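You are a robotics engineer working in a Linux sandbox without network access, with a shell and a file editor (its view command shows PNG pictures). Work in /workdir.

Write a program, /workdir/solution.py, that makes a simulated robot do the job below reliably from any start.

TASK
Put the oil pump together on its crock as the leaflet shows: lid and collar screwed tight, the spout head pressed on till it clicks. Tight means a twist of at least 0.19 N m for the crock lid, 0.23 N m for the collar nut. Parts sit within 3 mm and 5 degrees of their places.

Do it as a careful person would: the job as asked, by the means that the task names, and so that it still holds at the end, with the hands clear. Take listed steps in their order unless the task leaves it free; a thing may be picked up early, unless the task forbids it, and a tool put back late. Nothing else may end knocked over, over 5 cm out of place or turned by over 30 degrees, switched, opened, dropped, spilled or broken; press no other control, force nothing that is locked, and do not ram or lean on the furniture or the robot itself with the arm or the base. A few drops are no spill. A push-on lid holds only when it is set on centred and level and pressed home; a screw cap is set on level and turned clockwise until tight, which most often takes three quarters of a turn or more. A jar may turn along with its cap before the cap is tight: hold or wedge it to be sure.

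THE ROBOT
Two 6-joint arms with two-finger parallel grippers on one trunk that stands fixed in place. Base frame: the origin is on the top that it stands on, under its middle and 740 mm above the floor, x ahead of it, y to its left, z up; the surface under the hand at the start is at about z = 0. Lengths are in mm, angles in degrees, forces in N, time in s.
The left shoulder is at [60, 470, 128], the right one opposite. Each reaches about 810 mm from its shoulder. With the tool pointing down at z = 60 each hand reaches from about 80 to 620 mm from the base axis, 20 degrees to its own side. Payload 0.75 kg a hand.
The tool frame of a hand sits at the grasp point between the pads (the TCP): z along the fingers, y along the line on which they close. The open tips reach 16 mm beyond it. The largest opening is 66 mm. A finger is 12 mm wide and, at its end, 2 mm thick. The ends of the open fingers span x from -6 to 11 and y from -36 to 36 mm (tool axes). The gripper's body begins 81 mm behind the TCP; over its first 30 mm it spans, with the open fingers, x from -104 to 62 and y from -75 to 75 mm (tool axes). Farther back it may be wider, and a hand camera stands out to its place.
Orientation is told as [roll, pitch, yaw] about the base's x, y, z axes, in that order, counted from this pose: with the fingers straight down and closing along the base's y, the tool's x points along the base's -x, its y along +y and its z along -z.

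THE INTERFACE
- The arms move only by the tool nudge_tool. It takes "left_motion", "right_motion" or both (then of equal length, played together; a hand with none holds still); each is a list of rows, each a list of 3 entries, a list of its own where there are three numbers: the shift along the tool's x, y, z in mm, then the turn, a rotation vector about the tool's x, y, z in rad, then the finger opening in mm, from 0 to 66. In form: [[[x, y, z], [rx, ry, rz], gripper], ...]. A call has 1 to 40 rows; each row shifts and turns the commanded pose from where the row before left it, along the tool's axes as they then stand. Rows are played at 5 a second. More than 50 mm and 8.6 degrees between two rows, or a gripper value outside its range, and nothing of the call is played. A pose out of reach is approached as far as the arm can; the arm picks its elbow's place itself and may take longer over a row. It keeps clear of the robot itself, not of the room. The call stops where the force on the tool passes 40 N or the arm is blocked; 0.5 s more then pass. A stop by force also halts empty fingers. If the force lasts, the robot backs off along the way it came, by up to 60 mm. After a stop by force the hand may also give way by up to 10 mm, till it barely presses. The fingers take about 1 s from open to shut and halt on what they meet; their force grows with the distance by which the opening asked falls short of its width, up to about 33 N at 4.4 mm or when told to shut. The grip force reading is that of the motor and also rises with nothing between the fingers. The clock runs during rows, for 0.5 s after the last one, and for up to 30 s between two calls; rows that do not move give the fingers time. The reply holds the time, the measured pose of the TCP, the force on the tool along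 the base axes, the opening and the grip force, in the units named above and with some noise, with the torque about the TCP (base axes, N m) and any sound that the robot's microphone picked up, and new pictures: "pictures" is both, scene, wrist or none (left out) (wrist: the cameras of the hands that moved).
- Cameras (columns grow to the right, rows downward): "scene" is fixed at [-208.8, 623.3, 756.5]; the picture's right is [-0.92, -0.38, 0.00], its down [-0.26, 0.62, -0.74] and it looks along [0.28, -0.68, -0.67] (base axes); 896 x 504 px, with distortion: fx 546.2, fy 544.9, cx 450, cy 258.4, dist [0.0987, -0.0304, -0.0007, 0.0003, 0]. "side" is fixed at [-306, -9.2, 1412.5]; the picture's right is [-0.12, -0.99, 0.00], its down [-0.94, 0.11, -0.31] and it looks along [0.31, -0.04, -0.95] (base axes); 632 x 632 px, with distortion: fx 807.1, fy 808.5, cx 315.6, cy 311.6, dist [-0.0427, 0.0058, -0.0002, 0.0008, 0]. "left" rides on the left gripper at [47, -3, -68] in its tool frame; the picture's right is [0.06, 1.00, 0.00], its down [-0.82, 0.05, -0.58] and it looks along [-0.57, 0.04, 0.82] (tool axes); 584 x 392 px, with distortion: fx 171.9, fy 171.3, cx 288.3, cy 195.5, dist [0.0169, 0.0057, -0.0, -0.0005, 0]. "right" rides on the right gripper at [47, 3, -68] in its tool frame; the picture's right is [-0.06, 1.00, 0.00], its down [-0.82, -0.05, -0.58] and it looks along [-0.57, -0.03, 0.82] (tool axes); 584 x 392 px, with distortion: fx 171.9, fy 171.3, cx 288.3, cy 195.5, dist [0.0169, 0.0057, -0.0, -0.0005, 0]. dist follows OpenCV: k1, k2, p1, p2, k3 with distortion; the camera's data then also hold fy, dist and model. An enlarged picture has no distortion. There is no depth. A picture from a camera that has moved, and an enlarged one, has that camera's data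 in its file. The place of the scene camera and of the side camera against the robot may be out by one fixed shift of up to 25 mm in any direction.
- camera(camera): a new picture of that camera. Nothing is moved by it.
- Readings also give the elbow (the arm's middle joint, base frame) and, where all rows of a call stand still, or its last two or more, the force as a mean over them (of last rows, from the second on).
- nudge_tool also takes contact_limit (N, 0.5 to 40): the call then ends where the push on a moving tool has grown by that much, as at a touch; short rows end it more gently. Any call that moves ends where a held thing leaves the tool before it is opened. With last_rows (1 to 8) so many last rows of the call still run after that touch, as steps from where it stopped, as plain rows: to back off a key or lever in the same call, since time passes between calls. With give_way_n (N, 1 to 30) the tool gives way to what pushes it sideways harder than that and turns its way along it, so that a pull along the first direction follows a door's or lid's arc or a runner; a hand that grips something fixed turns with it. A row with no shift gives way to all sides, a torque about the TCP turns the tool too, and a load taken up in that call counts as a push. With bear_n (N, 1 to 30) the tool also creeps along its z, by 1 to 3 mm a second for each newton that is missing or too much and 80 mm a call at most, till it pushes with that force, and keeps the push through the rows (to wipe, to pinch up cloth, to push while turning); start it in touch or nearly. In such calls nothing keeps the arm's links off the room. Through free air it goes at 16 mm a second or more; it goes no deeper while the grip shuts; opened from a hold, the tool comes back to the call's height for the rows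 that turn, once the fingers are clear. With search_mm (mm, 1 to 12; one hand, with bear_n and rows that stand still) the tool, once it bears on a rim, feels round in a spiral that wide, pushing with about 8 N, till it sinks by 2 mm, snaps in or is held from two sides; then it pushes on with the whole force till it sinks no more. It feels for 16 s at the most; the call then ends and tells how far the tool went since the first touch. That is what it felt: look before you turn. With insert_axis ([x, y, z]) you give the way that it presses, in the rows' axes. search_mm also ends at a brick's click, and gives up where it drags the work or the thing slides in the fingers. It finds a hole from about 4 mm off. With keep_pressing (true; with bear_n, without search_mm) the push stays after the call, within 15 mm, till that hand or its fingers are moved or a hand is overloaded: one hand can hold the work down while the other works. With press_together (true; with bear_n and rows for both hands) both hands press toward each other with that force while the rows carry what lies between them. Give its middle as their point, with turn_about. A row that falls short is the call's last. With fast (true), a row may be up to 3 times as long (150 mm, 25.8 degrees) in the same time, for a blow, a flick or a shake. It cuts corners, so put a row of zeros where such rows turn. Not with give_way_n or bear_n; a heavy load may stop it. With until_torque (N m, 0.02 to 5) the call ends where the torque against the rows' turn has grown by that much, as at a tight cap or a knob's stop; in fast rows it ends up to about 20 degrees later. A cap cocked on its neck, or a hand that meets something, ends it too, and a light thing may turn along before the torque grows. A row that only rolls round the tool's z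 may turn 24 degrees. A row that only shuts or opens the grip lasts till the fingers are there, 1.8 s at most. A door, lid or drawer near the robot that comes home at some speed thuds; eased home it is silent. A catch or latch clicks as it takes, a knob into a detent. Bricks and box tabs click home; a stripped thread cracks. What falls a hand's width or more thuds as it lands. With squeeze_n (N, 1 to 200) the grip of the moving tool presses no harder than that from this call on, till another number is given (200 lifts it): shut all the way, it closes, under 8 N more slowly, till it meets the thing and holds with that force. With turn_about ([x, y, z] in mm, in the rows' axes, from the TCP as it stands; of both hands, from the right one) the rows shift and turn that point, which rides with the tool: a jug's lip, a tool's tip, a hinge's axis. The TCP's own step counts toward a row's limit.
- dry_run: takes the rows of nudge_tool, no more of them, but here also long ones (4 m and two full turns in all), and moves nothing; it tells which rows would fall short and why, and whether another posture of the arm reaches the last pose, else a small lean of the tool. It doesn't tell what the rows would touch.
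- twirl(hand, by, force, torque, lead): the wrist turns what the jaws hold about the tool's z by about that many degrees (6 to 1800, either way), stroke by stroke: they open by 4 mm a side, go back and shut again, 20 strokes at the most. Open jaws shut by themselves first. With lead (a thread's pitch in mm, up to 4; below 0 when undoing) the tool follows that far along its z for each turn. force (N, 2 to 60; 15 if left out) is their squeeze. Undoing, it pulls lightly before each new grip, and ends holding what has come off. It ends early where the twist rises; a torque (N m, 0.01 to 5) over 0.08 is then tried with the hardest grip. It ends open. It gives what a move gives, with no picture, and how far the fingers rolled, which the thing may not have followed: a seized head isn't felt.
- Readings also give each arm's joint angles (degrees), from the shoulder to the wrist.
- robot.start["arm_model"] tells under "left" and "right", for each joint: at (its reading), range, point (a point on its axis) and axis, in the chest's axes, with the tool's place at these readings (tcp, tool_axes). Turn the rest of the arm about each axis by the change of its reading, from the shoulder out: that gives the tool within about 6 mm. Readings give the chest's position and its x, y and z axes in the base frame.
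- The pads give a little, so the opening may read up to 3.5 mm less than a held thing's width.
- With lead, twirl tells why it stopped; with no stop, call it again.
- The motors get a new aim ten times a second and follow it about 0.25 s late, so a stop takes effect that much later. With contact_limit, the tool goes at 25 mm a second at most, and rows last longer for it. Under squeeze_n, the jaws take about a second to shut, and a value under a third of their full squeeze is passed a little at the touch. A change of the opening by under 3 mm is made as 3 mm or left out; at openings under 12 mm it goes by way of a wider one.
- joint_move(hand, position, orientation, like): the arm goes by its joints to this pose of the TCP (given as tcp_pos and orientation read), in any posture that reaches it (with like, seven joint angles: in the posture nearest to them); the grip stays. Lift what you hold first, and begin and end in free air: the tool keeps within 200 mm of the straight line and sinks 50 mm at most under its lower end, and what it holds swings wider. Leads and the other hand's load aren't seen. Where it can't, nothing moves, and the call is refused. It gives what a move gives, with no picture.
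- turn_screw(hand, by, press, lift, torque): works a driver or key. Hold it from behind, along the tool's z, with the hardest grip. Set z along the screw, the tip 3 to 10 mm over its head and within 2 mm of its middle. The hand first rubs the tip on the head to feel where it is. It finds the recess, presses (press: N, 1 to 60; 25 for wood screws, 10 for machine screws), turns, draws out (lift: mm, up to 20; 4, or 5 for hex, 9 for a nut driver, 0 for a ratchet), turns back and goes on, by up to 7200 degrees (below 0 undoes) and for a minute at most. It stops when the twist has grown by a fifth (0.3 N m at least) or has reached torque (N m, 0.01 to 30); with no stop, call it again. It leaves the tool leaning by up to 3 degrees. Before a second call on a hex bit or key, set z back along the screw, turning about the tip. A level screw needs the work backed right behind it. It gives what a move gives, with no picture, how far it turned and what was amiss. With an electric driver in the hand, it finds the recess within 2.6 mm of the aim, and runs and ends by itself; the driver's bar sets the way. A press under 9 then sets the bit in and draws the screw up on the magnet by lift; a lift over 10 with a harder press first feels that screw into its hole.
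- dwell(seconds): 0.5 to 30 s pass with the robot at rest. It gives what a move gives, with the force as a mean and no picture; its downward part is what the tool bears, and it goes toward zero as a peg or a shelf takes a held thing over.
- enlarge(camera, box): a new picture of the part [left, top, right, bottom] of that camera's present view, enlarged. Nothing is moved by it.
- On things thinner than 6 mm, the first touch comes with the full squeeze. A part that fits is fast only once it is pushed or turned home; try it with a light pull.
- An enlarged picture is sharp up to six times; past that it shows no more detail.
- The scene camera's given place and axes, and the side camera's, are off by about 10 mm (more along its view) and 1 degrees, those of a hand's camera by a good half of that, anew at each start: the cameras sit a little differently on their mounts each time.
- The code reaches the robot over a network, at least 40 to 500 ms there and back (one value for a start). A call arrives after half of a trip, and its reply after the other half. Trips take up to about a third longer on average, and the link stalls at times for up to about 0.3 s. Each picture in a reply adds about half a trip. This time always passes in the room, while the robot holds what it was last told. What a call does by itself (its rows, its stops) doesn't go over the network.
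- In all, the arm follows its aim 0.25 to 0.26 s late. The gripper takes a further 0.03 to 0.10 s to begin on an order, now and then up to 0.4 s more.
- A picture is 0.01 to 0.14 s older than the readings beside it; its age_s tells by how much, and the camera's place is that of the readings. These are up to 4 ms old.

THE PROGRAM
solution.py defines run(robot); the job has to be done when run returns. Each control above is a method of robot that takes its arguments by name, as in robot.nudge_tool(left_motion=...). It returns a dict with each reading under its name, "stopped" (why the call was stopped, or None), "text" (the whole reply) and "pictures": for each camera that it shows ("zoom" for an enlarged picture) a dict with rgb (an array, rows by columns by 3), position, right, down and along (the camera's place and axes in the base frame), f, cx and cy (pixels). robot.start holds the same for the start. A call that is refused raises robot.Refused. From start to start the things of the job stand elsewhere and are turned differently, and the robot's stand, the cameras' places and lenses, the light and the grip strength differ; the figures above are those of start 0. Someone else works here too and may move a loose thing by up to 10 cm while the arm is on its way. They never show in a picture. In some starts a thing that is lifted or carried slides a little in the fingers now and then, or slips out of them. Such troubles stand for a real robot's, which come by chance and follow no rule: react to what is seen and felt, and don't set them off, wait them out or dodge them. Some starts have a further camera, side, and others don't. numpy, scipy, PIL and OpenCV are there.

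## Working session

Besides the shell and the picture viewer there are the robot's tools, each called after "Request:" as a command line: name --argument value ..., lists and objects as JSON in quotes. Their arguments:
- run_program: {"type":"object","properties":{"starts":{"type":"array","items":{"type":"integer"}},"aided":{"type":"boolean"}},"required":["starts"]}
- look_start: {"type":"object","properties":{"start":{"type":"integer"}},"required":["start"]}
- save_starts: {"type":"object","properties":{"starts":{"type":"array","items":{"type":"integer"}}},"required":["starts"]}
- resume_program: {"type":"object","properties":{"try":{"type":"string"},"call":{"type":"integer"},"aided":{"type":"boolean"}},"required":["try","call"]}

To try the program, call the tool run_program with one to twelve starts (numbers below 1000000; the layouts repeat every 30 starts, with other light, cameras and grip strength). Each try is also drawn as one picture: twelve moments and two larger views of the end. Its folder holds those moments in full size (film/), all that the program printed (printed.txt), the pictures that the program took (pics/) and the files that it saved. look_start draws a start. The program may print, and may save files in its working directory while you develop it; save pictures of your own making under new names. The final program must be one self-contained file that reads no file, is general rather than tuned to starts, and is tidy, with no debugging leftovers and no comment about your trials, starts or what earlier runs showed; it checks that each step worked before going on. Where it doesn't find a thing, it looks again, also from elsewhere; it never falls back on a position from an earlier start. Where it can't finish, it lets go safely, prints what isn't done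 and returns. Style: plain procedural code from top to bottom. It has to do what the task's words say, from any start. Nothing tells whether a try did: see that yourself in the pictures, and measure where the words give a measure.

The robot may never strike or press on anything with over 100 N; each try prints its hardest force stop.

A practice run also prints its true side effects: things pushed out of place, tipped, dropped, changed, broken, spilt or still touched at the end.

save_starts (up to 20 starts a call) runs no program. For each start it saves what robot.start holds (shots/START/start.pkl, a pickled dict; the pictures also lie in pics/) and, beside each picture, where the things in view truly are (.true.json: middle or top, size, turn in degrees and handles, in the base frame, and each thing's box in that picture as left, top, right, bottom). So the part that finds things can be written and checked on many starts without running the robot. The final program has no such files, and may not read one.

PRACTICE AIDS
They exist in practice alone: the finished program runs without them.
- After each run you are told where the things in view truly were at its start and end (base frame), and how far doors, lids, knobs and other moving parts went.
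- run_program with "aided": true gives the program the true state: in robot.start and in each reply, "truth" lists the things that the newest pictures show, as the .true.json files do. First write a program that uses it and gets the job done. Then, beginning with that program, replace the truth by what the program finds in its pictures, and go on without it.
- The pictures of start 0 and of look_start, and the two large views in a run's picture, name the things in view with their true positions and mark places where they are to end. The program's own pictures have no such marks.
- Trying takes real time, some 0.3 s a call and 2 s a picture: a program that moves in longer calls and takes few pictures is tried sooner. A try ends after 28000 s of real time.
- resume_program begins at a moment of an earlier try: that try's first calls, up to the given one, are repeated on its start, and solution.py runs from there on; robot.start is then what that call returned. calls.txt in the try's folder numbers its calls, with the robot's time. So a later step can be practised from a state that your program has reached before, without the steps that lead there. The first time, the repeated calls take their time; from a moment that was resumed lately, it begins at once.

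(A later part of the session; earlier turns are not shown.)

Request:
run_program --starts '[185,192,193,194,195,196,197,198,199,210,211,212]' --aided true

```text
start 185: the program ran to its end; ended at 1250 s after 713 calls; force stops 0; side effects: none; picture: runs/044_start185/film.png
truly, at the start (base frame, mm): pump barrel middle [27.0, -328.0, 68.0], turned 167.0 degrees; valve ball middle [15.0, -154.0, 9.0], turned 102.0 degrees; pump spring middle [237.0, -151.0, 26.0], turned 72.0 degrees; piston rod middle [79.0, -298.0, 56.0], turned -92.0 degrees; crock lid middle [177.0, 220.0, 31.0], turned -90.0 degrees; collar nut middle [218.0, 107.0, 17.0], turned 53.0 degrees; spout head middle [5.0, 273.0, 25.0], turned -113.0 degrees; oil pump leaflet middle [378.0, 11.0, 133.0], turned -90.0 degrees; stoneware crock middle [137.0, -20.0, 54.0], turned -90.0 degrees; blue drying board middle [117.0, 220.0, 4.0], turned -90.0 degrees; green drying board middle [130.0, -260.0, 15.0], turned -92.0 degrees
truly, at the end (base frame, mm): pump barrel middle [115.0, -4.0, 88.0], turned 169.0 degrees; valve ball middle [115.0, -4.0, 40.0], turned 88.0 degrees; pump spring middle [116.0, -4.0, 78.0], turned 49.0 degrees; piston rod middle [115.0, -4.0, 152.0], turned -123.0 degrees; crock lid middle [116.0, -4.0, 117.0], turned -97.0 degrees; collar nut middle [116.0, -4.0, 142.0], turned 141.0 degrees; spout head middle [85.0, -3.0, 201.0], turned -91.0 degrees; green drying board middle [130.0, -260.0, 15.0], turned -92.0 degrees; blue drying board middle [117.0, 220.0, 4.0], turned -90.0 degrees; napkin middle [312.0, -571.0, 16.0], its own corners [[353.0, -603.0, 1.0], [301.0, -662.0, 16.0], [208.0, -541.0, 1.0], [410.0, -445.0, 1.0]], 34%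 lying open; oil pump leaflet middle [378.0, 11.0, 133.0], turned -90.0 degrees; stoneware crock middle [116.0, -4.0, 54.0], turned -123.0 degrees
Mishap: the barrel slipped out of the fingers.
Mishap: the fingers did not close on the collar.
The pump is put together.

start 192: the program ran to its end; ended at 964 s after 568 calls; force stops 0; side effects: none; picture: runs/044_start192/film.png
truly, at the start (base frame, mm): pump barrel middle [-16.0, -329.0, 15.0], turned -85.0 degrees; valve ball middle [80.0, -188.0, 17.0], turned 11.0 degrees; pump spring middle [232.0, -205.0, 34.0], turned -90.0 degrees; piston rod middle [117.0, -290.0, 56.0], turned -90.0 degrees; crock lid middle [224.0, 127.0, 31.0], turned 113.0 degrees; collar nut middle [101.0, 199.0, 19.0], turned 105.0 degrees; spout head middle [195.0, 300.0, 25.0], turned 151.0 degrees; oil pump leaflet middle [435.0, 63.0, 133.0], turned -84.0 degrees; stoneware crock middle [187.0, -20.0, 54.0], turned -90.0 degrees; blue drying board middle [167.0, 220.0, 4.0], turned -90.0 degrees; green drying board middle [167.0, -250.0, 15.0], turned -90.0 degrees
truly, at the end (base frame, mm): pump barrel middle [187.0, -24.0, 88.0], turned 98.0 degrees; valve ball middle [187.0, -24.0, 40.0], turned 75.0 degrees; pump spring middle [187.0, -24.0, 78.0], turned -60.0 degrees; piston rod middle [187.0, -23.0, 152.0], turned -52.0 degrees; crock lid middle [187.0, -23.0, 117.0], turned 8.0 degrees; collar nut middle [187.0, -23.0, 142.0], turned -37.0 degrees; spout head middle [157.0, -23.0, 202.0], turned -91.0 degrees; green drying board middle [165.0, -252.0, 15.0], turned -90.0 degrees; blue drying board middle [167.0, 220.0, 4.0], turned -90.0 degrees; stoneware crock middle [187.0,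 -23.0, 54.0], turned -97.0 degrees; oil pump leaflet middle [435.0, 63.0, 133.0], turned -84.0 degrees; napkin middle [362.0, -571.0, 16.0], its own corners [[403.0, -603.0, 1.0], [351.0, -662.0, 16.0], [258.0, -541.0, 1.0], [460.0, -445.0, 1.0]], 34% lying open
The pump is put together.

start 193: the program ran to its end; ended at 864 s after 573 calls; force stops 0; side effects: none; picture: runs/044_start193/film.png
truly, at the start (base frame, mm): pump barrel middle [14.0, -246.0, 60.0], turned 82.0 degrees; valve ball middle [98.0, -168.0, 17.0], turned -136.0 degrees; pump spring middle [249.0, -182.0, 34.0], turned -36.0 degrees; piston rod middle [117.0, -290.0, 56.0], turned -90.0 degrees; crock lid middle [227.0, 220.0, 31.0], turned -90.0 degrees; collar nut middle [268.0, 108.0, 17.0], turned -64.0 degrees; spout head middle [127.0, 320.0, 25.0], turned -93.0 degrees; oil pump leaflet middle [422.0, 4.0, 133.0], turned -88.0 degrees; stoneware crock middle [187.0, -20.0, 54.0], turned -90.0 degrees; blue drying board middle [167.0, 220.0, 4.0], turned -90.0 degrees; green drying board middle [167.0, -250.0, 15.0], turned -90.0 degrees
truly, at the end (base frame, mm): pump barrel middle [187.0, -24.0, 88.0], turned -38.0 degrees; valve ball middle [187.0, -24.0, 40.0], turned -149.0 degrees; pump spring middle [187.0, -23.0, 78.0], turned -4.0 degrees; piston rod middle [187.0, -24.0, 152.0], turned -150.0 degrees; crock lid middle [188.0, -23.0, 117.0], turned -45.0 degrees; collar nut middle [188.0, -23.0, 142.0], turned -132.0 degrees; spout head middle [157.0, -22.0, 202.0], turned -92.0 degrees; green drying board middle [171.0, -253.0, 15.0], turned -91.0 degrees; blue drying board middle [167.0, 220.0, 4.0], turned -90.0 degrees; stoneware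 crock middle [188.0, -23.0, 54.0], turned -95.0 degrees; napkin middle [362.0, -571.0, 16.0], its own corners [[402.0, -603.0, 1.0], [350.0, -662.0, 16.0], [258.0, -541.0, 1.0], [460.0, -445.0, 1.0]], 34% lying open; oil pump leaflet middle [422.0, 4.0, 133.0], turned -88.0 degrees
The pump is put together.

start 194: the program ran to its end; ended at 1088 s after 639 calls; force stops 0; side effects: none; picture: runs/044_start194/film.png
truly, at the start (base frame, mm): pump barrel middle [273.0, -375.0, 60.0], turned 162.0 degrees; valve ball middle [78.0, -164.0, 17.0], turned -100.0 degrees; pump spring middle [324.0, -202.0, 12.0], turned -95.0 degrees; piston rod middle [117.0, -290.0, 56.0], turned -90.0 degrees; crock lid middle [178.0, 126.0, 31.0], turned 6.0 degrees; collar nut middle [41.0, 167.0, 19.0], turned -179.0 degrees; spout head middle [57.0, 284.0, 25.0], turned 106.0 degrees; oil pump leaflet middle [445.0, -79.0, 133.0], turned -85.0 degrees; stoneware crock middle [187.0, -20.0, 54.0], turned -90.0 degrees; green drying board middle [167.0, -250.0, 15.0], turned -90.0 degrees; blue drying board middle [145.0, 203.0, 4.0], turned -97.0 degrees; napkin middle [362.0, -571.0, 16.0], its own corners [[402.0, -603.0, 1.0], [350.0, -662.0, 16.0], [258.0, -541.0, 1.0], [460.0, -445.0, 1.0]], 34% lying open
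truly, at the end (base frame, mm): pump barrel middle [186.0, -22.0, 88.0], turned 138.0 degrees; valve ball middle [186.0, -22.0, 40.0], turned -102.0 degrees; pump spring middle [187.0, -22.0, 78.0], turned -42.0 degrees; piston rod middle [187.0, -22.0, 152.0], turned -159.0 degrees; crock lid middle [187.0, -22.0, 117.0], turned 62.0 degrees; collar nut middle [187.0, -22.0, 142.0], turned -101.0 degrees; spout head middle [157.0, -21.0, 201.0], turned -92.0 degrees; green drying board middle [167.0, -250.0, 15.0], turned -90.0 degrees; blue drying board middle [145.0, 203.0, 4.0], turned -97.0 degrees; oil pump leaflet middle [445.0, -79.0, 133.0], turned -85.0 degrees; stoneware crock middle [187.0, -22.0, 54.0], turned -91.0 degrees; napkin middle [362.0, -571.0, 16.0], its own corners [[402.0, -603.0, 1.0], [350.0, -662.0, 16.0], [258.0, -541.0, 1.0], [460.0, -445.0, 1.0]], 34% lying open
Mishap: the barrel slipped out of the fingers.
Mishap: the spring slipped out of the fingers.
The pump is put together.

start 195: the program ran to its end; ended at 894 s after 592 calls; force stops 0; side effects: none; picture: runs/044_start195/film.png
truly, at the start (base frame, mm): pump barrel middle [270.0, -368.0, 60.0], turned -165.0 degrees; valve ball middle [74.0, -178.0, 17.0], turned -29.0 degrees; pump spring middle [232.0, -205.0, 34.0], turned -90.0 degrees; piston rod middle [117.0, -290.0, 56.0], turned -90.0 degrees; crock lid middle [213.0, 167.0, 31.0], turned 19.0 degrees; collar nut middle [32.0, 178.0, 17.0], turned -153.0 degrees; spout head middle [2.0, 305.0, 15.0], turned -131.0 degrees; oil pump leaflet middle [439.0, -17.0, 133.0], turned -95.0 degrees; stoneware crock middle [187.0, -20.0, 54.0], turned -90.0 degrees; green drying board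 middle [167.0, -250.0, 15.0], turned -90.0 degrees; blue drying board middle [169.0, 221.0, 4.0], turned -86.0 degrees
truly, at the end (base frame, mm): pump barrel middle [188.0, -22.0, 88.0], turned -39.0 degrees; valve ball middle [188.0, -22.0, 40.0], turned -43.0 degrees; pump spring middle [187.0, -22.0, 78.0], turned -71.0 degrees; piston rod middle [188.0, -22.0, 152.0], turned -54.0 degrees; crock lid middle [189.0, -22.0, 117.0], turned -82.0 degrees; collar nut middle [189.0, -22.0, 142.0], turned -8.0 degrees; spout head middle [158.0, -22.0, 201.0], turned -91.0 degrees; green drying board middle [165.0, -253.0, 15.0], turned -90.0 degrees; blue drying board middle [169.0, 221.0, 4.0], turned -86.0 degrees; stoneware crock middle [189.0, -22.0, 54.0], turned -92.0 degrees; napkin middle [362.0, -571.0, 16.0], its own corners [[403.0, -603.0, 1.0], [351.0, -662.0, 16.0], [258.0, -541.0, 1.0], [460.0, -445.0, 1.0]], 34% lying open; oil pump leaflet middle [439.0, -17.0, 133.0], turned -95.0 degrees
The pump is put together.

start 196: the program ran to its end; ended at 915 s after 596 calls; force stops 0; side effects: none; picture: runs/044_start196/film.png
truly, at the start (base frame, mm): pump barrel middle [29.0, -265.0, 60.0], turned -122.0 degrees; valve ball middle [83.0, -194.0, 17.0], turned -30.0 degrees; pump spring middle [232.0, -205.0, 34.0], turned -90.0 degrees; piston rod middle [117.0, -290.0, 56.0], turned -90.0 degrees; crock lid middle [224.0, 181.0, 31.0], turned -147.0 degrees; collar nut middle [28.0, 219.0, 17.0], turned -100.0 degrees; spout head middle [245.0, 348.0, 18.0], turned 144.0 degrees; oil pump leaflet middle [430.0, 46.0, 133.0], turned -86.0 degrees; stoneware crock middle [187.0, -20.0, 54.0], turned -90.0 degrees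; green drying board middle [167.0, -250.0, 15.0], turned -90.0 degrees; blue drying board middle [167.0, 220.0, 4.0], turned -90.0 degrees
truly, at the end (base frame, mm): pump barrel middle [206.0, -27.0, 88.0], turned 105.0 degrees; valve ball middle [206.0, -27.0, 40.0], turned -70.0 degrees; pump spring middle [207.0, -27.0, 78.0], turned -91.0 degrees; piston rod middle [207.0, -27.0, 152.0], turned -52.0 degrees; crock lid middle [207.0, -27.0, 117.0], turned -104.0 degrees; collar nut middle [207.0, -27.0, 142.0], turned 7.0 degrees; spout head middle [177.0, -26.0, 201.0], turned -92.0 degrees; green drying board middle [166.0, -251.0, 15.0], turned -90.0 degrees; blue drying board middle [167.0, 220.0, 4.0], turned -90.0 degrees; stoneware crock middle [207.0, -27.0, 54.0], turned -112.0 degrees; napkin middle [362.0, -571.0, 16.0], its own corners [[402.0, -603.0, 1.0], [350.0, -662.0, 16.0], [258.0, -541.0, 1.0], [460.0, -445.0, 1.0]], 34% lying open; oil pump leaflet middle [430.0, 46.0, 133.0], turned -86.0 degrees
The pump is put together.

start 197: the program ran to its end; ended at 948 s after 628 calls; force stops 0; side effects: none; picture: runs/044_start197/film.png
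truly, at the start (base frame, mm): pump barrel middle [261.0, -430.0, 18.0], turned -1.0 degrees; valve ball middle [60.0, -173.0, 17.0], turned 156.0 degrees; pump spring middle [309.0, -131.0, 11.0], turned 151.0 degrees; piston rod middle [117.0, -290.0, 56.0], turned -90.0 degrees; crock lid middle [254.0, 156.0, 31.0], turned -171.0 degrees; collar nut middle [138.0, 148.0, 19.0], turned 59.0 degrees; spout head middle [224.0, 298.0, 25.0], turned -161.0 degrees; oil pump leaflet middle [434.0, -16.0, 133.0], turned -91.0 degrees; stoneware crock middle [187.0, -20.0, 54.0], turned -90.0 degrees; green drying board middle [167.0, -250.0, 15.0], turned -90.0 degrees; blue drying board middle [167.0, 220.0, 4.0], turned -90.0 degrees; napkin middle [362.0, -571.0, 16.0], its own corners [[403.0, -603.0, 1.0], [351.0, -662.0, 16.0], [257.0, -541.0, 1.0], [460.0, -445.0, 1.0]], 34% lying open
truly, at the end (base frame, mm): pump barrel middle [187.0, -21.0, 88.0], turned 52.0 degrees; valve ball middle [187.0, -21.0, 40.0], turned 149.0 degrees; pump spring middle [187.0, -21.0, 78.0], turned 132.0 degrees; piston rod middle [187.0, -21.0, 152.0], turned -145.0 degrees; crock lid middle [187.0, -21.0, 117.0], turned 138.0 degrees; collar nut middle [187.0, -21.0, 142.0], turned 129.0 degrees; spout head middle [157.0, -21.0, 202.0], turned -90.0 degrees; green drying board middle [167.0, -250.0, 15.0], turned -90.0 degrees; blue drying board middle [167.0, 220.0, 4.0], turned -90.0 degrees; stoneware crock middle [187.0, -21.0, 54.0], turned -91.0 degrees; napkin middle [362.0, -571.0, 16.0], its own corners [[403.0, -603.0, 1.0], [351.0, -662.0, 16.0], [257.0, -541.0, 1.0], [460.0, -445.0, 1.0]], 34% lying open; oil pump leaflet middle [434.0, -16.0, 133.0], turned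 -91.0 degrees
Mishap: the lid sits badly in the fingers.
The spout caught on its way in; aiming again.
The pump is put together.

start 198: the program ran to its end; ended at 1087 s after 728 calls; force stops 0; side effects: none; picture: runs/044_start198/film.png
truly, at the start (base frame, mm): pump barrel middle [83.0, -306.0, 68.0], turned -156.0 degrees; valve ball middle [46.0, -153.0, 9.0], turned -114.0 degrees; pump spring middle [183.0, -203.0, 34.0], turned 114.0 degrees; piston rod middle [134.0, -297.0, 56.0], turned -87.0 degrees; crock lid middle [227.0, 220.0, 31.0], turned -90.0 degrees; collar nut middle [39.0, 167.0, 19.0], turned -107.0 degrees; spout head middle [231.0, 314.0, 25.0], turned -85.0 degrees; oil pump leaflet middle [441.0, -30.0, 133.0], turned -90.0 degrees; stoneware crock middle [187.0, -20.0, 54.0], turned -90.0 degrees; blue drying board middle [167.0, 220.0, 4.0], turned -90.0 degrees; green drying board middle [181.0, -254.0, 15.0], turned -87.0 degrees
truly, at the end (base frame, mm): pump barrel middle [184.0, -21.0, 88.0], turned 89.0 degrees; valve ball middle [184.0, -21.0, 40.0], turned -151.0 degrees; pump spring middle [184.0, -21.0, 78.0], turned 103.0 degrees; piston rod middle [184.0, -21.0, 152.0], turned -152.0 degrees; crock lid middle [184.0, -21.0, 117.0], turned -49.0 degrees; collar nut middle [184.0, -21.0, 142.0], turned -49.0 degrees; spout head middle [154.0, -21.0, 202.0], turned -91.0 degrees; green drying board middle [181.0, -255.0, 15.0], turned -86.0 degrees; blue drying board middle [167.0, 220.0, 4.0], turned -90.0 degrees; stoneware crock middle [184.0, -21.0, 54.0], turned -99.0 degrees; napkin middle [362.0, -571.0, 16.0], its own corners [[402.0, -603.0, 1.0], [350.0, -662.0, 16.0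], [258.0, -541.0, 1.0], [460.0, -445.0, 1.0]], 34% lying open; oil pump leaflet middle [441.0, -30.0, 133.0], turned -90.0 degrees
Mishap: the fingers did not close on the collar.
Mishap: the fingers did not close on the collar.
The pump is put together.

start 199: the program ran to its end; ended at 915 s after 576 calls; force stops 0; side effects: none; picture: runs/044_start199/film.png
truly, at the start (base frame, mm): pump barrel middle [232.0, -375.0, 60.0], turned 166.0 degrees; valve ball middle [93.0, -175.0, 17.0], turned -179.0 degrees; pump spring middle [276.0, -163.0, 34.0], turned -64.0 degrees; piston rod middle [117.0, -290.0, 56.0], turned -90.0 degrees; crock lid middle [223.0, 222.0, 31.0], turned -96.0 degrees; collar nut middle [89.0, 148.0, 19.0], turned 175.0 degrees; spout head middle [216.0, 316.0, 25.0], turned -103.0 degrees; oil pump leaflet middle [437.0, -109.0, 133.0], turned -86.0 degrees; stoneware crock middle [187.0, -20.0, 54.0], turned -90.0 degrees; blue drying board middle [164.0, 228.0, 4.0], turned -96.0 degrees; green drying board middle [167.0, -250.0, 15.0], turned -90.0 degrees
truly, at the end (base frame, mm): pump barrel middle [190.0, -23.0, 88.0], turned 99.0 degrees; valve ball middle [190.0, -23.0, 40.0], turned -180.0 degrees; pump spring middle [191.0, -23.0, 78.0], turned -51.0 degrees; piston rod middle [191.0, -23.0, 152.0], turned -157.0 degrees; crock lid middle [191.0, -23.0, 117.0], turned 176.0 degrees; collar nut middle [191.0, -23.0, 142.0], turned 98.0 degrees; spout head middle [161.0, -22.0, 201.0], turned -92.0 degrees; green drying board middle [168.0, -250.0, 15.0], turned -90.0 degrees; blue drying board middle [164.0, 228.0, 4.0], turned -96.0 degrees; oil pump leaflet middle [437.0, -109.0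, 133.0], turned -86.0 degrees; stoneware crock middle [191.0, -23.0, 54.0], turned -94.0 degrees; napkin middle [362.0, -571.0, 16.0], its own corners [[403.0, -603.0, 1.0], [351.0, -662.0, 16.0], [258.0, -541.0, 1.0], [460.0, -445.0, 1.0]], 34% lying open
The pump is put together.

start 210: the program ran to its end; ended at 812 s after 573 calls; force stops 0; side effects: none; picture: runs/044_start210/film.png
truly, at the start (base frame, mm): pump barrel middle [71.0, -350.0, 60.0], turned -38.0 degrees; valve ball middle [156.0, -165.0, 17.0], turned 26.0 degrees; pump spring middle [267.0, -188.0, 34.0], turned -82.0 degrees; piston rod middle [119.0, -278.0, 56.0], turned -95.0 degrees; crock lid middle [252.0, 157.0, 31.0], turned 111.0 degrees; collar nut middle [23.0, 155.0, 16.0], turned 78.0 degrees; spout head middle [50.0, 314.0, 25.0], turned -177.0 degrees; oil pump leaflet middle [434.0, -51.0, 133.0], turned -92.0 degrees; napkin middle [362.0, -571.0, 16.0], its own corners [[402.0, -603.0, 1.0], [350.0, -662.0, 16.0], [258.0, -541.0, 1.0], [460.0, -445.0, 1.0]], 34% lying open; stoneware crock middle [187.0, -20.0, 54.0], turned -90.0 degrees; blue drying board middle [167.0, 220.0, 4.0], turned -90.0 degrees; green drying board middle [171.0, -241.0, 15.0], turned -93.0 degrees
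truly, at the end (base frame, mm): pump barrel middle [187.0, -22.0, 88.0], turned -141.0 degrees; valve ball middle [187.0, -22.0, 40.0], turned 88.0 degrees; pump spring middle [187.0, -23.0, 78.0], turned -79.0 degrees; piston rod middle [188.0, -22.0, 152.0], turned -149.0 degrees; crock lid middle [188.0, -22.0, 117.0], turned 12.0 degrees; collar nut middle [188.0, -22.0, 142.0], turned -152.0 degrees; spout head middle [158.0, -22.0, 201.0], turned -90.0 degrees; green drying board middle [170.0, -239.0, 15.0], turned -93.0 degrees; blue drying board middle [167.0, 220.0, 4.0], turned -90.0 degrees; stoneware crock middle [188.0, -22.0, 54.0], turned -92.0 degrees; napkin middle [362.0, -571.0, 16.0], its own corners [[402.0, -603.0, 1.0], [350.0, -662.0, 16.0], [258.0, -541.0, 1.0], [460.0, -445.0, 1.0]], 34% lying open; oil pump leaflet middle [434.0, -51.0, 133.0], turned -92.0 degrees
The pump is put together.

start 211: the program ran to its end; ended at 1047 s after 705 calls; force stops 0; side effects: none; picture: runs/044_start211/film.png
truly, at the start (base frame, mm): pump barrel middle [170.0, -296.0, 68.0], turned -62.0 degrees; valve ball middle [283.0, -202.0, 17.0], turned 152.0 degrees; pump spring middle [157.0, -171.0, 34.0], turned 83.0 degrees; piston rod middle [117.0, -290.0, 56.0], turned -90.0 degrees; crock lid middle [227.0, 220.0, 31.0], turned -90.0 degrees; collar nut middle [131.0, 85.0, 11.0], turned -100.0 degrees; spout head middle [6.0, 307.0, 17.0], turned -67.0 degrees; oil pump leaflet middle [435.0, -29.0, 133.0], turned -97.0 degrees; stoneware crock middle [187.0, -20.0, 54.0], turned -90.0 degrees; blue drying board middle [167.0, 220.0, 4.0], turned -90.0 degrees; green drying board middle [167.0, -250.0, 15.0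], turned -90.0 degrees
truly, at the end (base frame, mm): pump barrel middle [191.0, -18.0, 88.0], turned -139.0 degrees; valve ball middle [191.0, -18.0, 40.0], turned 74.0 degrees; pump spring middle [191.0, -18.0, 78.0], turned 60.0 degrees; piston rod middle [191.0, -18.0, 152.0], turned -148.0 degrees; crock lid middle [192.0, -18.0, 117.0], turned -35.0 degrees; collar nut middle [192.0, -18.0, 142.0], turned 38.0 degrees; spout head middle [161.0, -17.0, 201.0], turned -91.0 degrees; green drying board middle [167.0, -250.0, 15.0], turned -90.0 degrees; blue drying board middle [167.0, 220.0, 4.0], turned -90.0 degrees; stoneware crock middle [192.0, -18.0, 54.0], turned -85.0 degrees; napkin middle [362.0, -571.0, 16.0], its own corners [[402.0, -603.0, 1.0], [350.0, -662.0, 16.0], [258.0, -541.0, 1.0], [460.0, -445.0, 1.0]], 34% lying open; oil pump leaflet middle [435.0, -29.0, 133.0], turned -97.0 degrees
Mishap: the fingers did not close on the collar.
The pump is put together.

start 212: the program ran to its end; ended at 1003 s after 658 calls; force stops 0; side effects: none; picture: runs/044_start212/film.png
truly, at the start (base frame, mm): pump barrel middle [65.0, -248.0, 68.0], turned 0.0 degrees; valve ball middle [181.0, -193.0, 17.0], turned 105.0 degrees; pump spring middle [232.0, -205.0, 34.0], turned -90.0 degrees; piston rod middle [117.0, -290.0, 56.0], turned -90.0 degrees; crock lid middle [223.0, 122.0, 31.0], turned -26.0 degrees; collar nut middle [23.0, 164.0, 16.0], turned -150.0 degrees; spout head middle [249.0, 287.0, 25.0], turned 139.0 degrees; oil pump leaflet middle [436.0, -15.0, 133.0], turned -88.0 degrees; stoneware crock middle [187.0, -20.0, 54.0], turned -90.0 degrees; green drying board middle [167.0, -250.0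, 15.0], turned -90.0 degrees; blue drying board middle [167.0, 220.0, 4.0], turned -90.0 degrees
truly, at the end (base frame, mm): pump barrel middle [189.0, -21.0, 88.0], turned 84.0 degrees; valve ball middle [189.0, -21.0, 40.0], turned -45.0 degrees; pump spring middle [189.0, -22.0, 78.0], turned -86.0 degrees; piston rod middle [189.0, -21.0, 152.0], turned -36.0 degrees; crock lid middle [189.0, -21.0, 117.0], turned -117.0 degrees; collar nut middle [189.0, -21.0, 142.0], turned -32.0 degrees; spout head middle [159.0, -21.0, 202.0], turned -90.0 degrees; green drying board middle [167.0, -250.0, 15.0], turned -90.0 degrees; blue drying board middle [167.0, 220.0, 4.0], turned -90.0 degrees; napkin middle [362.0, -571.0, 16.0], its own corners [[402.0, -603.0, 1.0], [350.0, -662.0, 16.0], [258.0, -541.0, 1.0], [460.0, -445.0, 1.0]], 34% lying open; stoneware crock middle [189.0, -21.0, 54.0], turned -92.0 degrees; oil pump leaflet middle [436.0, -15.0, 133.0], turned -88.0 degrees
Mishap: the lid slipped out of the fingers.
The spout caught on its way in; aiming again.
The pump is put together.
```

```bash
cd /workdir && ls runs | tail -30 && wc -l src/*.py && cat src/j_build.py
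```

```text
040_start166
040_start168
041_start180
041_start181
041_start182
041_start183
041_start184
041_start185
041_start186
041_start187
041_start188
041_start189
041_start190
041_start191
043_start180
043_start185
043_start215
043_start245
044_start185
044_start192
044_start193
044_start194
044_start195
044_start196
044_start197
044_start198
044_start199
044_start210
044_start211
044_start212
  155 src/a_geo.py
  301 src/b_view.py
  123 src/c_shapes.py
   88 src/d_calib.py
  161 src/d_find.py
  204 src/e_move.py
  137 src/f_look.py
  179 src/g_plan.py
  118 src/h_job.py
  134 src/i_stack.py
  249 src/j_build.py
 1849 total


# ---------------------------------------------------------------- setting parts on and making them fast

def aim(world, arm, name):
    """Brings the held part just over its opening, by looking at both together; gives its pose there."""
    load, things, base = arm["load"], world["things"], STEPS[name][1]
    things.update({part: seat_of(world, part) for part in world["stack"][1:]})
    price, goal = plan_entry(world, arm, name, load["held"])
    if price > HOPELESS:
        raise Mishap(f"the {name} sits badly in the fingers")
    travel(world, arm, shifted(beside(name, goal, load["held"]), 10 * UP) @ inverse(load["held"]))
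    for first in (True, False, False, False, False):
        settle(world, arm, beside(name, goal, load["held"]) if first else goal, load["held"], 3 if first else 1, 3)
        view = look_at(world, arm, np.vstack([around(name, load_pose(arm), 6), around(*showing(world)[-1], 6)]))
        before = load["held"]
        see_load(arm, view)
        hiders = [(name, load_pose(arm))]
        if first and not fit_stack(world, view, [5, 4, 3, 2, 1], hiders):
            world["stack seen by"] = None
            raise Mishap("the crock is not where it was")
        if first or name in ON_GREEN:
            deviations = [1.5, 1.5, 0.01, 0.5, 0.5, 1] if base == "rod" else [0.01] * 3 + [1, 1, 0.5]
            things[base] = refit([view], [(base, things[base])], things[base], deviations, [3, 2, 1, 0.5],
                                 hiders + showing(world, base))[0] @ things[base]
        goal = frame(mouth_for(world, name) + HOVER * UP, goal[:3, :3])
        slide = np.linalg.norm((load["held"] - before)[:3, 3])
        if not first and slide < 1.5:
            break
    if slide > 4:
        raise Mishap(f"the {name} does not keep still in the fingers")
    settle(world, arm, goal, load["held"], 0.5, 2)
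    return goal


def lowest_pose(world, arm, name, goal):
    """The lowest pose on the crock's axis to which a held part can go with the fingers clear of the stack."""
    fingers = np.vstack([finger_points(arm["load"]["width"]), finger_points(arm["load"]["opening"])])
    for height in range(STEPS[name][0] + 4, 220):
        pose = frame(on_axis(world, height), goal[:3, :3])
        points = carry(pose @ inverse(arm["load"]["held"]), fingers)
        if min(off_thing(points, *thing).min() for thing in showing(world)) > 4:
            break
    return pose


def insert(world, arm, name):
    """Lowers the held part into or over its opening as far as it goes; where it catches, aims anew."""
    for aside in [np.zeros(3)] * 2 + [1.2 * heading(degrees) for degrees in (0, 180, 90, 270)]:
        goal = shifted(aim(world, arm, name), aside)
        lowest, held = shifted(lowest_pose(world, arm, name, goal), aside), arm["load"]["held"]
        entered = shifted(goal, max(lowest[2, 3] - goal[2, 3], -HOVER - (28 if name == "collar" else 8)) * UP)
        if glide(world, arm, goal, entered, held, 2.5) and entered[2, 3] > lowest[2, 3] + 1:
            glide(world, arm, entered, lowest, held, 3 if name in TWIST else 5)
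        if load_pose(arm)[2, 3] < max(mouth_for(world, name)[2] - STEPS[name][2], lowest[2, 3] + 4):
            return
        print(f"The {name} caught on its way in; aiming again.")
        rise(world, arm, goal[2, 3] + 8 - load_pose(arm)[2, 3])
    raise Mishap(f"the {name} does not go in")


def grip_pose(name, position, yaw):
    """The tool's pose for holding an upright part from straight above."""
    height, depth, _, _ = PINCHES[name][0]
    return tool_down(position + (height + depth) * UP, yaw)


def regrip(world, arm, name, tool, clear):
    """Takes hold of a part of the stack, coming down to this pose of the tool from so far above it."""
    move(world, arm, backed(tool, clear + 4))
    settle(world, arm, backed(tool, clear), TOOL, 1.5, 3)
    glide(world, arm, backed(tool, clear), tool, TOOL, 3)
    settle(world, arm, tool, TOOL, 0.6, 1.2)
    set_grip(world, arm, 0, SQUEEZE[name])
    check_grip(arm, name, PINCHES[name][0][2])


def bear_down(world, arm, force, count):
    play(world, {arm["name"]: pause(arm, count)}, bear_n=force, insert_axis=(-true_tool(arm)[2, :3]).tolist())


def ease_off(world, arm, height):
    """Ends a push: takes the force off, opens the fingers and lifts the hand."""
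    bear_down(world, arm, 1, 8)
    set_grip(world, arm, 66)
    lift_off(world, arm, height)


def screw(world, arm, degrees, **options):
    """Rolls the hand clockwise while it presses down; gives the twist against it and whether it was stopped."""
    count = int(np.ceil(degrees / 4))
    rows = [row(step([0, 0, degrees / count, 0, 0, 0]), 0)] * count
    reply = play(world, {arm["name"]: rows + pause(arm, 1)}, **options)
    return -np.array(reply[arm["name"] + "_torque"]) @ true_tool(arm)[:3, 2], reply["stopped"]


def stroke_left(arm):
    return 168 + arm["side"] * arm["joints"][5]


def tighten(world, arm, wanted):
    """Turns on in small steps, bearing down hard enough to keep the crock still; tells whether the twist came."""
    twists = [0.0]
    while len(twists) < 16 and stroke_left(arm) > 3:
        twists.append(screw(world, arm, np.clip((wanted - twists[-1]) / 0.07, 1, 4), bear_n=16)[0])
        if np.mean(twists[-2:]) >= wanted:
            return True
        if len(twists) > 7 and np.mean(twists[-2:]) < np.mean(twists[-7:-5]) + 0.02:
            break
    return False


def screw_on(world, arm, name):
    """Screws a part that sits on its thread until it is tight.

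    It is gripped anew whenever the wrist is wound up, the fingers slide down it or the crock is dragged aside."""
    over, drags, clear = off_seat(world, name)[5], [0.06], 30
    floor = grip_pose(name, on_axis(world, STEPS[name][0] - 7), 0)[2, 3]
    for _ in range(12):
        position = on_axis(world, STEPS[name][0] + max(over, 0))
        tool = grip_pose(name, position, outward(arm, position) + 160)
        regrip(world, arm, name, tool, clear)
        tight, clear, stroke = False, 6, stroke_left(arm)
        while not tight and stroke_left(arm) > 20 and np.linalg.norm(miss(arm, tool, TOOL)[3:]) < 6:
            twist, stopped = screw(world, arm, min(stroke_left(arm) - 12, 104), bear_n=5, until_torque=0.1)
            if stopped:
                wanted = np.clip(np.median(drags), 0.03, 0.12) + TWIST[name] + 0.08
                tight = tighten(world, arm, wanted) and true_tool(arm)[2, 3] > floor
            else:
                drags.append(twist)
        over -= PITCH[name] * (stroke - stroke_left(arm)) / 360
        drift = (true_tool(arm) - tool)[:3, 3] * [1, 1, 0]
        if np.linalg.norm(drift) > 2.5:
            move_stack(world, frame(drift))
        ease_off(world, arm, 35 if tight else 10)
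        if tight:
            return
    raise Mishap(f"the {name} does not get tight")


def press_on(world, arm, name):
    """Presses the gripped part straight down and lets go: the spout head ever harder till it clicks, others lightly."""
    for force in range(8, 27, 3) if name == "spout" else (4, 6):
        if not world["clicked"]:
            bear_down(world, arm, force, 10)
    ease_off(world, arm, 35)


def set_straight(world, arm, name):
    """Takes hold of a part that sits badly on the stack and sets it straight."""
    pose = world["things"][name]
    yaw = SPOUT_YAW if name == "spout" else bearing(pose[:3, 0])
    grip = min((grip_pose(name, np.zeros(3), spin) for spin in (0, 180)), key=lambda grip: strain(arm, pose @ grip))
    regrip(world, arm, name, pose @ grip, 30)
    straight = frame(np.r_[on_axis(world, 0)[:2], pose[2, 3]], turn([0, 0, yaw]))
    held = inverse(true_tool(arm)) @ pose
    if abs(wrap(yaw - bearing(pose[:3, 0]))) > 10:
        move(world, arm, straight @ inverse(held))
    settle(world, arm, straight, held, 0.7, 2)


# ---------------------------------------------------------------- the job

def explore(world):
    """Calibrates the arms and makes a first map of the table."""
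    views = survey(world)
    calibrate(world, views)
    balance_colours(world, views)
    things = world["things"]
    middle = (things["blue"][:3, 3] + things["green"][:3, 3]) / 2
    things["leaflet"] = search(world, views, "leaflet", middle + [170, 0, 0], 200, {})[0]
    for hand, names in (("left", ON_BLUE), ("right", ON_GREEN)):
        maps = {}
        for name in names:
            things[name] = search(world, views_of(views, hand), name, things[BOARD_OF[hand]][:3, 3], 260, maps)[0]
    things["crock"] = search(world, views, "crock", middle, 200, {})[0]
    world["last seen"] = {name: centre_of(name, things[name]) for name in STEPS} | {"crock": middle * [1, 1, 0]}


def mount(world, name):
    """Does one step of the leaflet, or what is left of it."""
    arm = arm_for(world, name, world["last seen"][name])
    at_stack = np.hypot(*(world["last seen"][name] - world["last seen"]["crock"])[:2]) < 50
    if not (at_stack and name in world["things"] and is_on_stack(world, arm, name)):
        if world["stack seen by"] != arm["name"]:
            see_stack(world, arm)
        arm = fetch(world, name)
        world["clicked"] = False
        insert(world, arm, name)
        if name == "spout":
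            press_on(world, arm, unload(world, arm))
        else:
            let_go(world, arm)
        if not is_on_stack(world, arm, name):
            raise Mishap(f"the {name} did not stay where it was put")
    if name in TWIST or not is_home(world, name):
        if name in TWIST:
            screw_on(world, arm, name)
        else:
            set_straight(world, arm, name)
            press_on(world, arm, name)
        if not (is_on_stack(world, arm, name) and is_home(world, name)):
            raise Mishap(f"the {name} does not sit right")
    world["things"][name] = seat_of(world, name)


def back_off(world):
    """Gets both hands empty and clear of things."""
    for arm in world["arms"].values():
        if arm["load"]:
            rise(world, arm, 30)
            put_down(world, arm, arm["load"]["home"])
        elif arm["grip"] < 66 or true_tool(arm)[2, 3] < 230:
            set_grip(world, arm, min(max(arm["grip"], arm["width"] + 16), 66))
            lift_off(world, arm, 35)


def retire(world):
    for arm in world["arms"].values():
        if arm["load"]:
            raise Mishap(f"the {arm['load']['name']} is still in the hand")
        park(world, arm)


def persist(world, task, *arguments):
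    """Tries a task a few times, backing off after each mishap; tells whether it worked."""
    for count in range(6):
        try:
            if count:
                back_off(world)
            task(world, *arguments)
            return True
        except (Mishap, world["robot"].Refused) as mishap:
            print(f"Mishap: {mishap}.")
    return False


def new_world(robot):
    return {"robot": robot, "arms": {hand: make_arm(robot.start, hand) for hand in SIDE}, "things": {}, "last seen": {},
            "stack": ["crock"], "stack seen by": None, "tried": [], "clicked": False}


def run(robot):
    world, to_do = new_world(robot), list(STEPS)
    if persist(world, explore):
        while to_do and persist(world, mount, to_do[0]):
            to_do.pop(0)
    persist(world, retire)
    print("Not done: " + ", ".join(to_do) + "." if to_do else "The pump is put together.")
```

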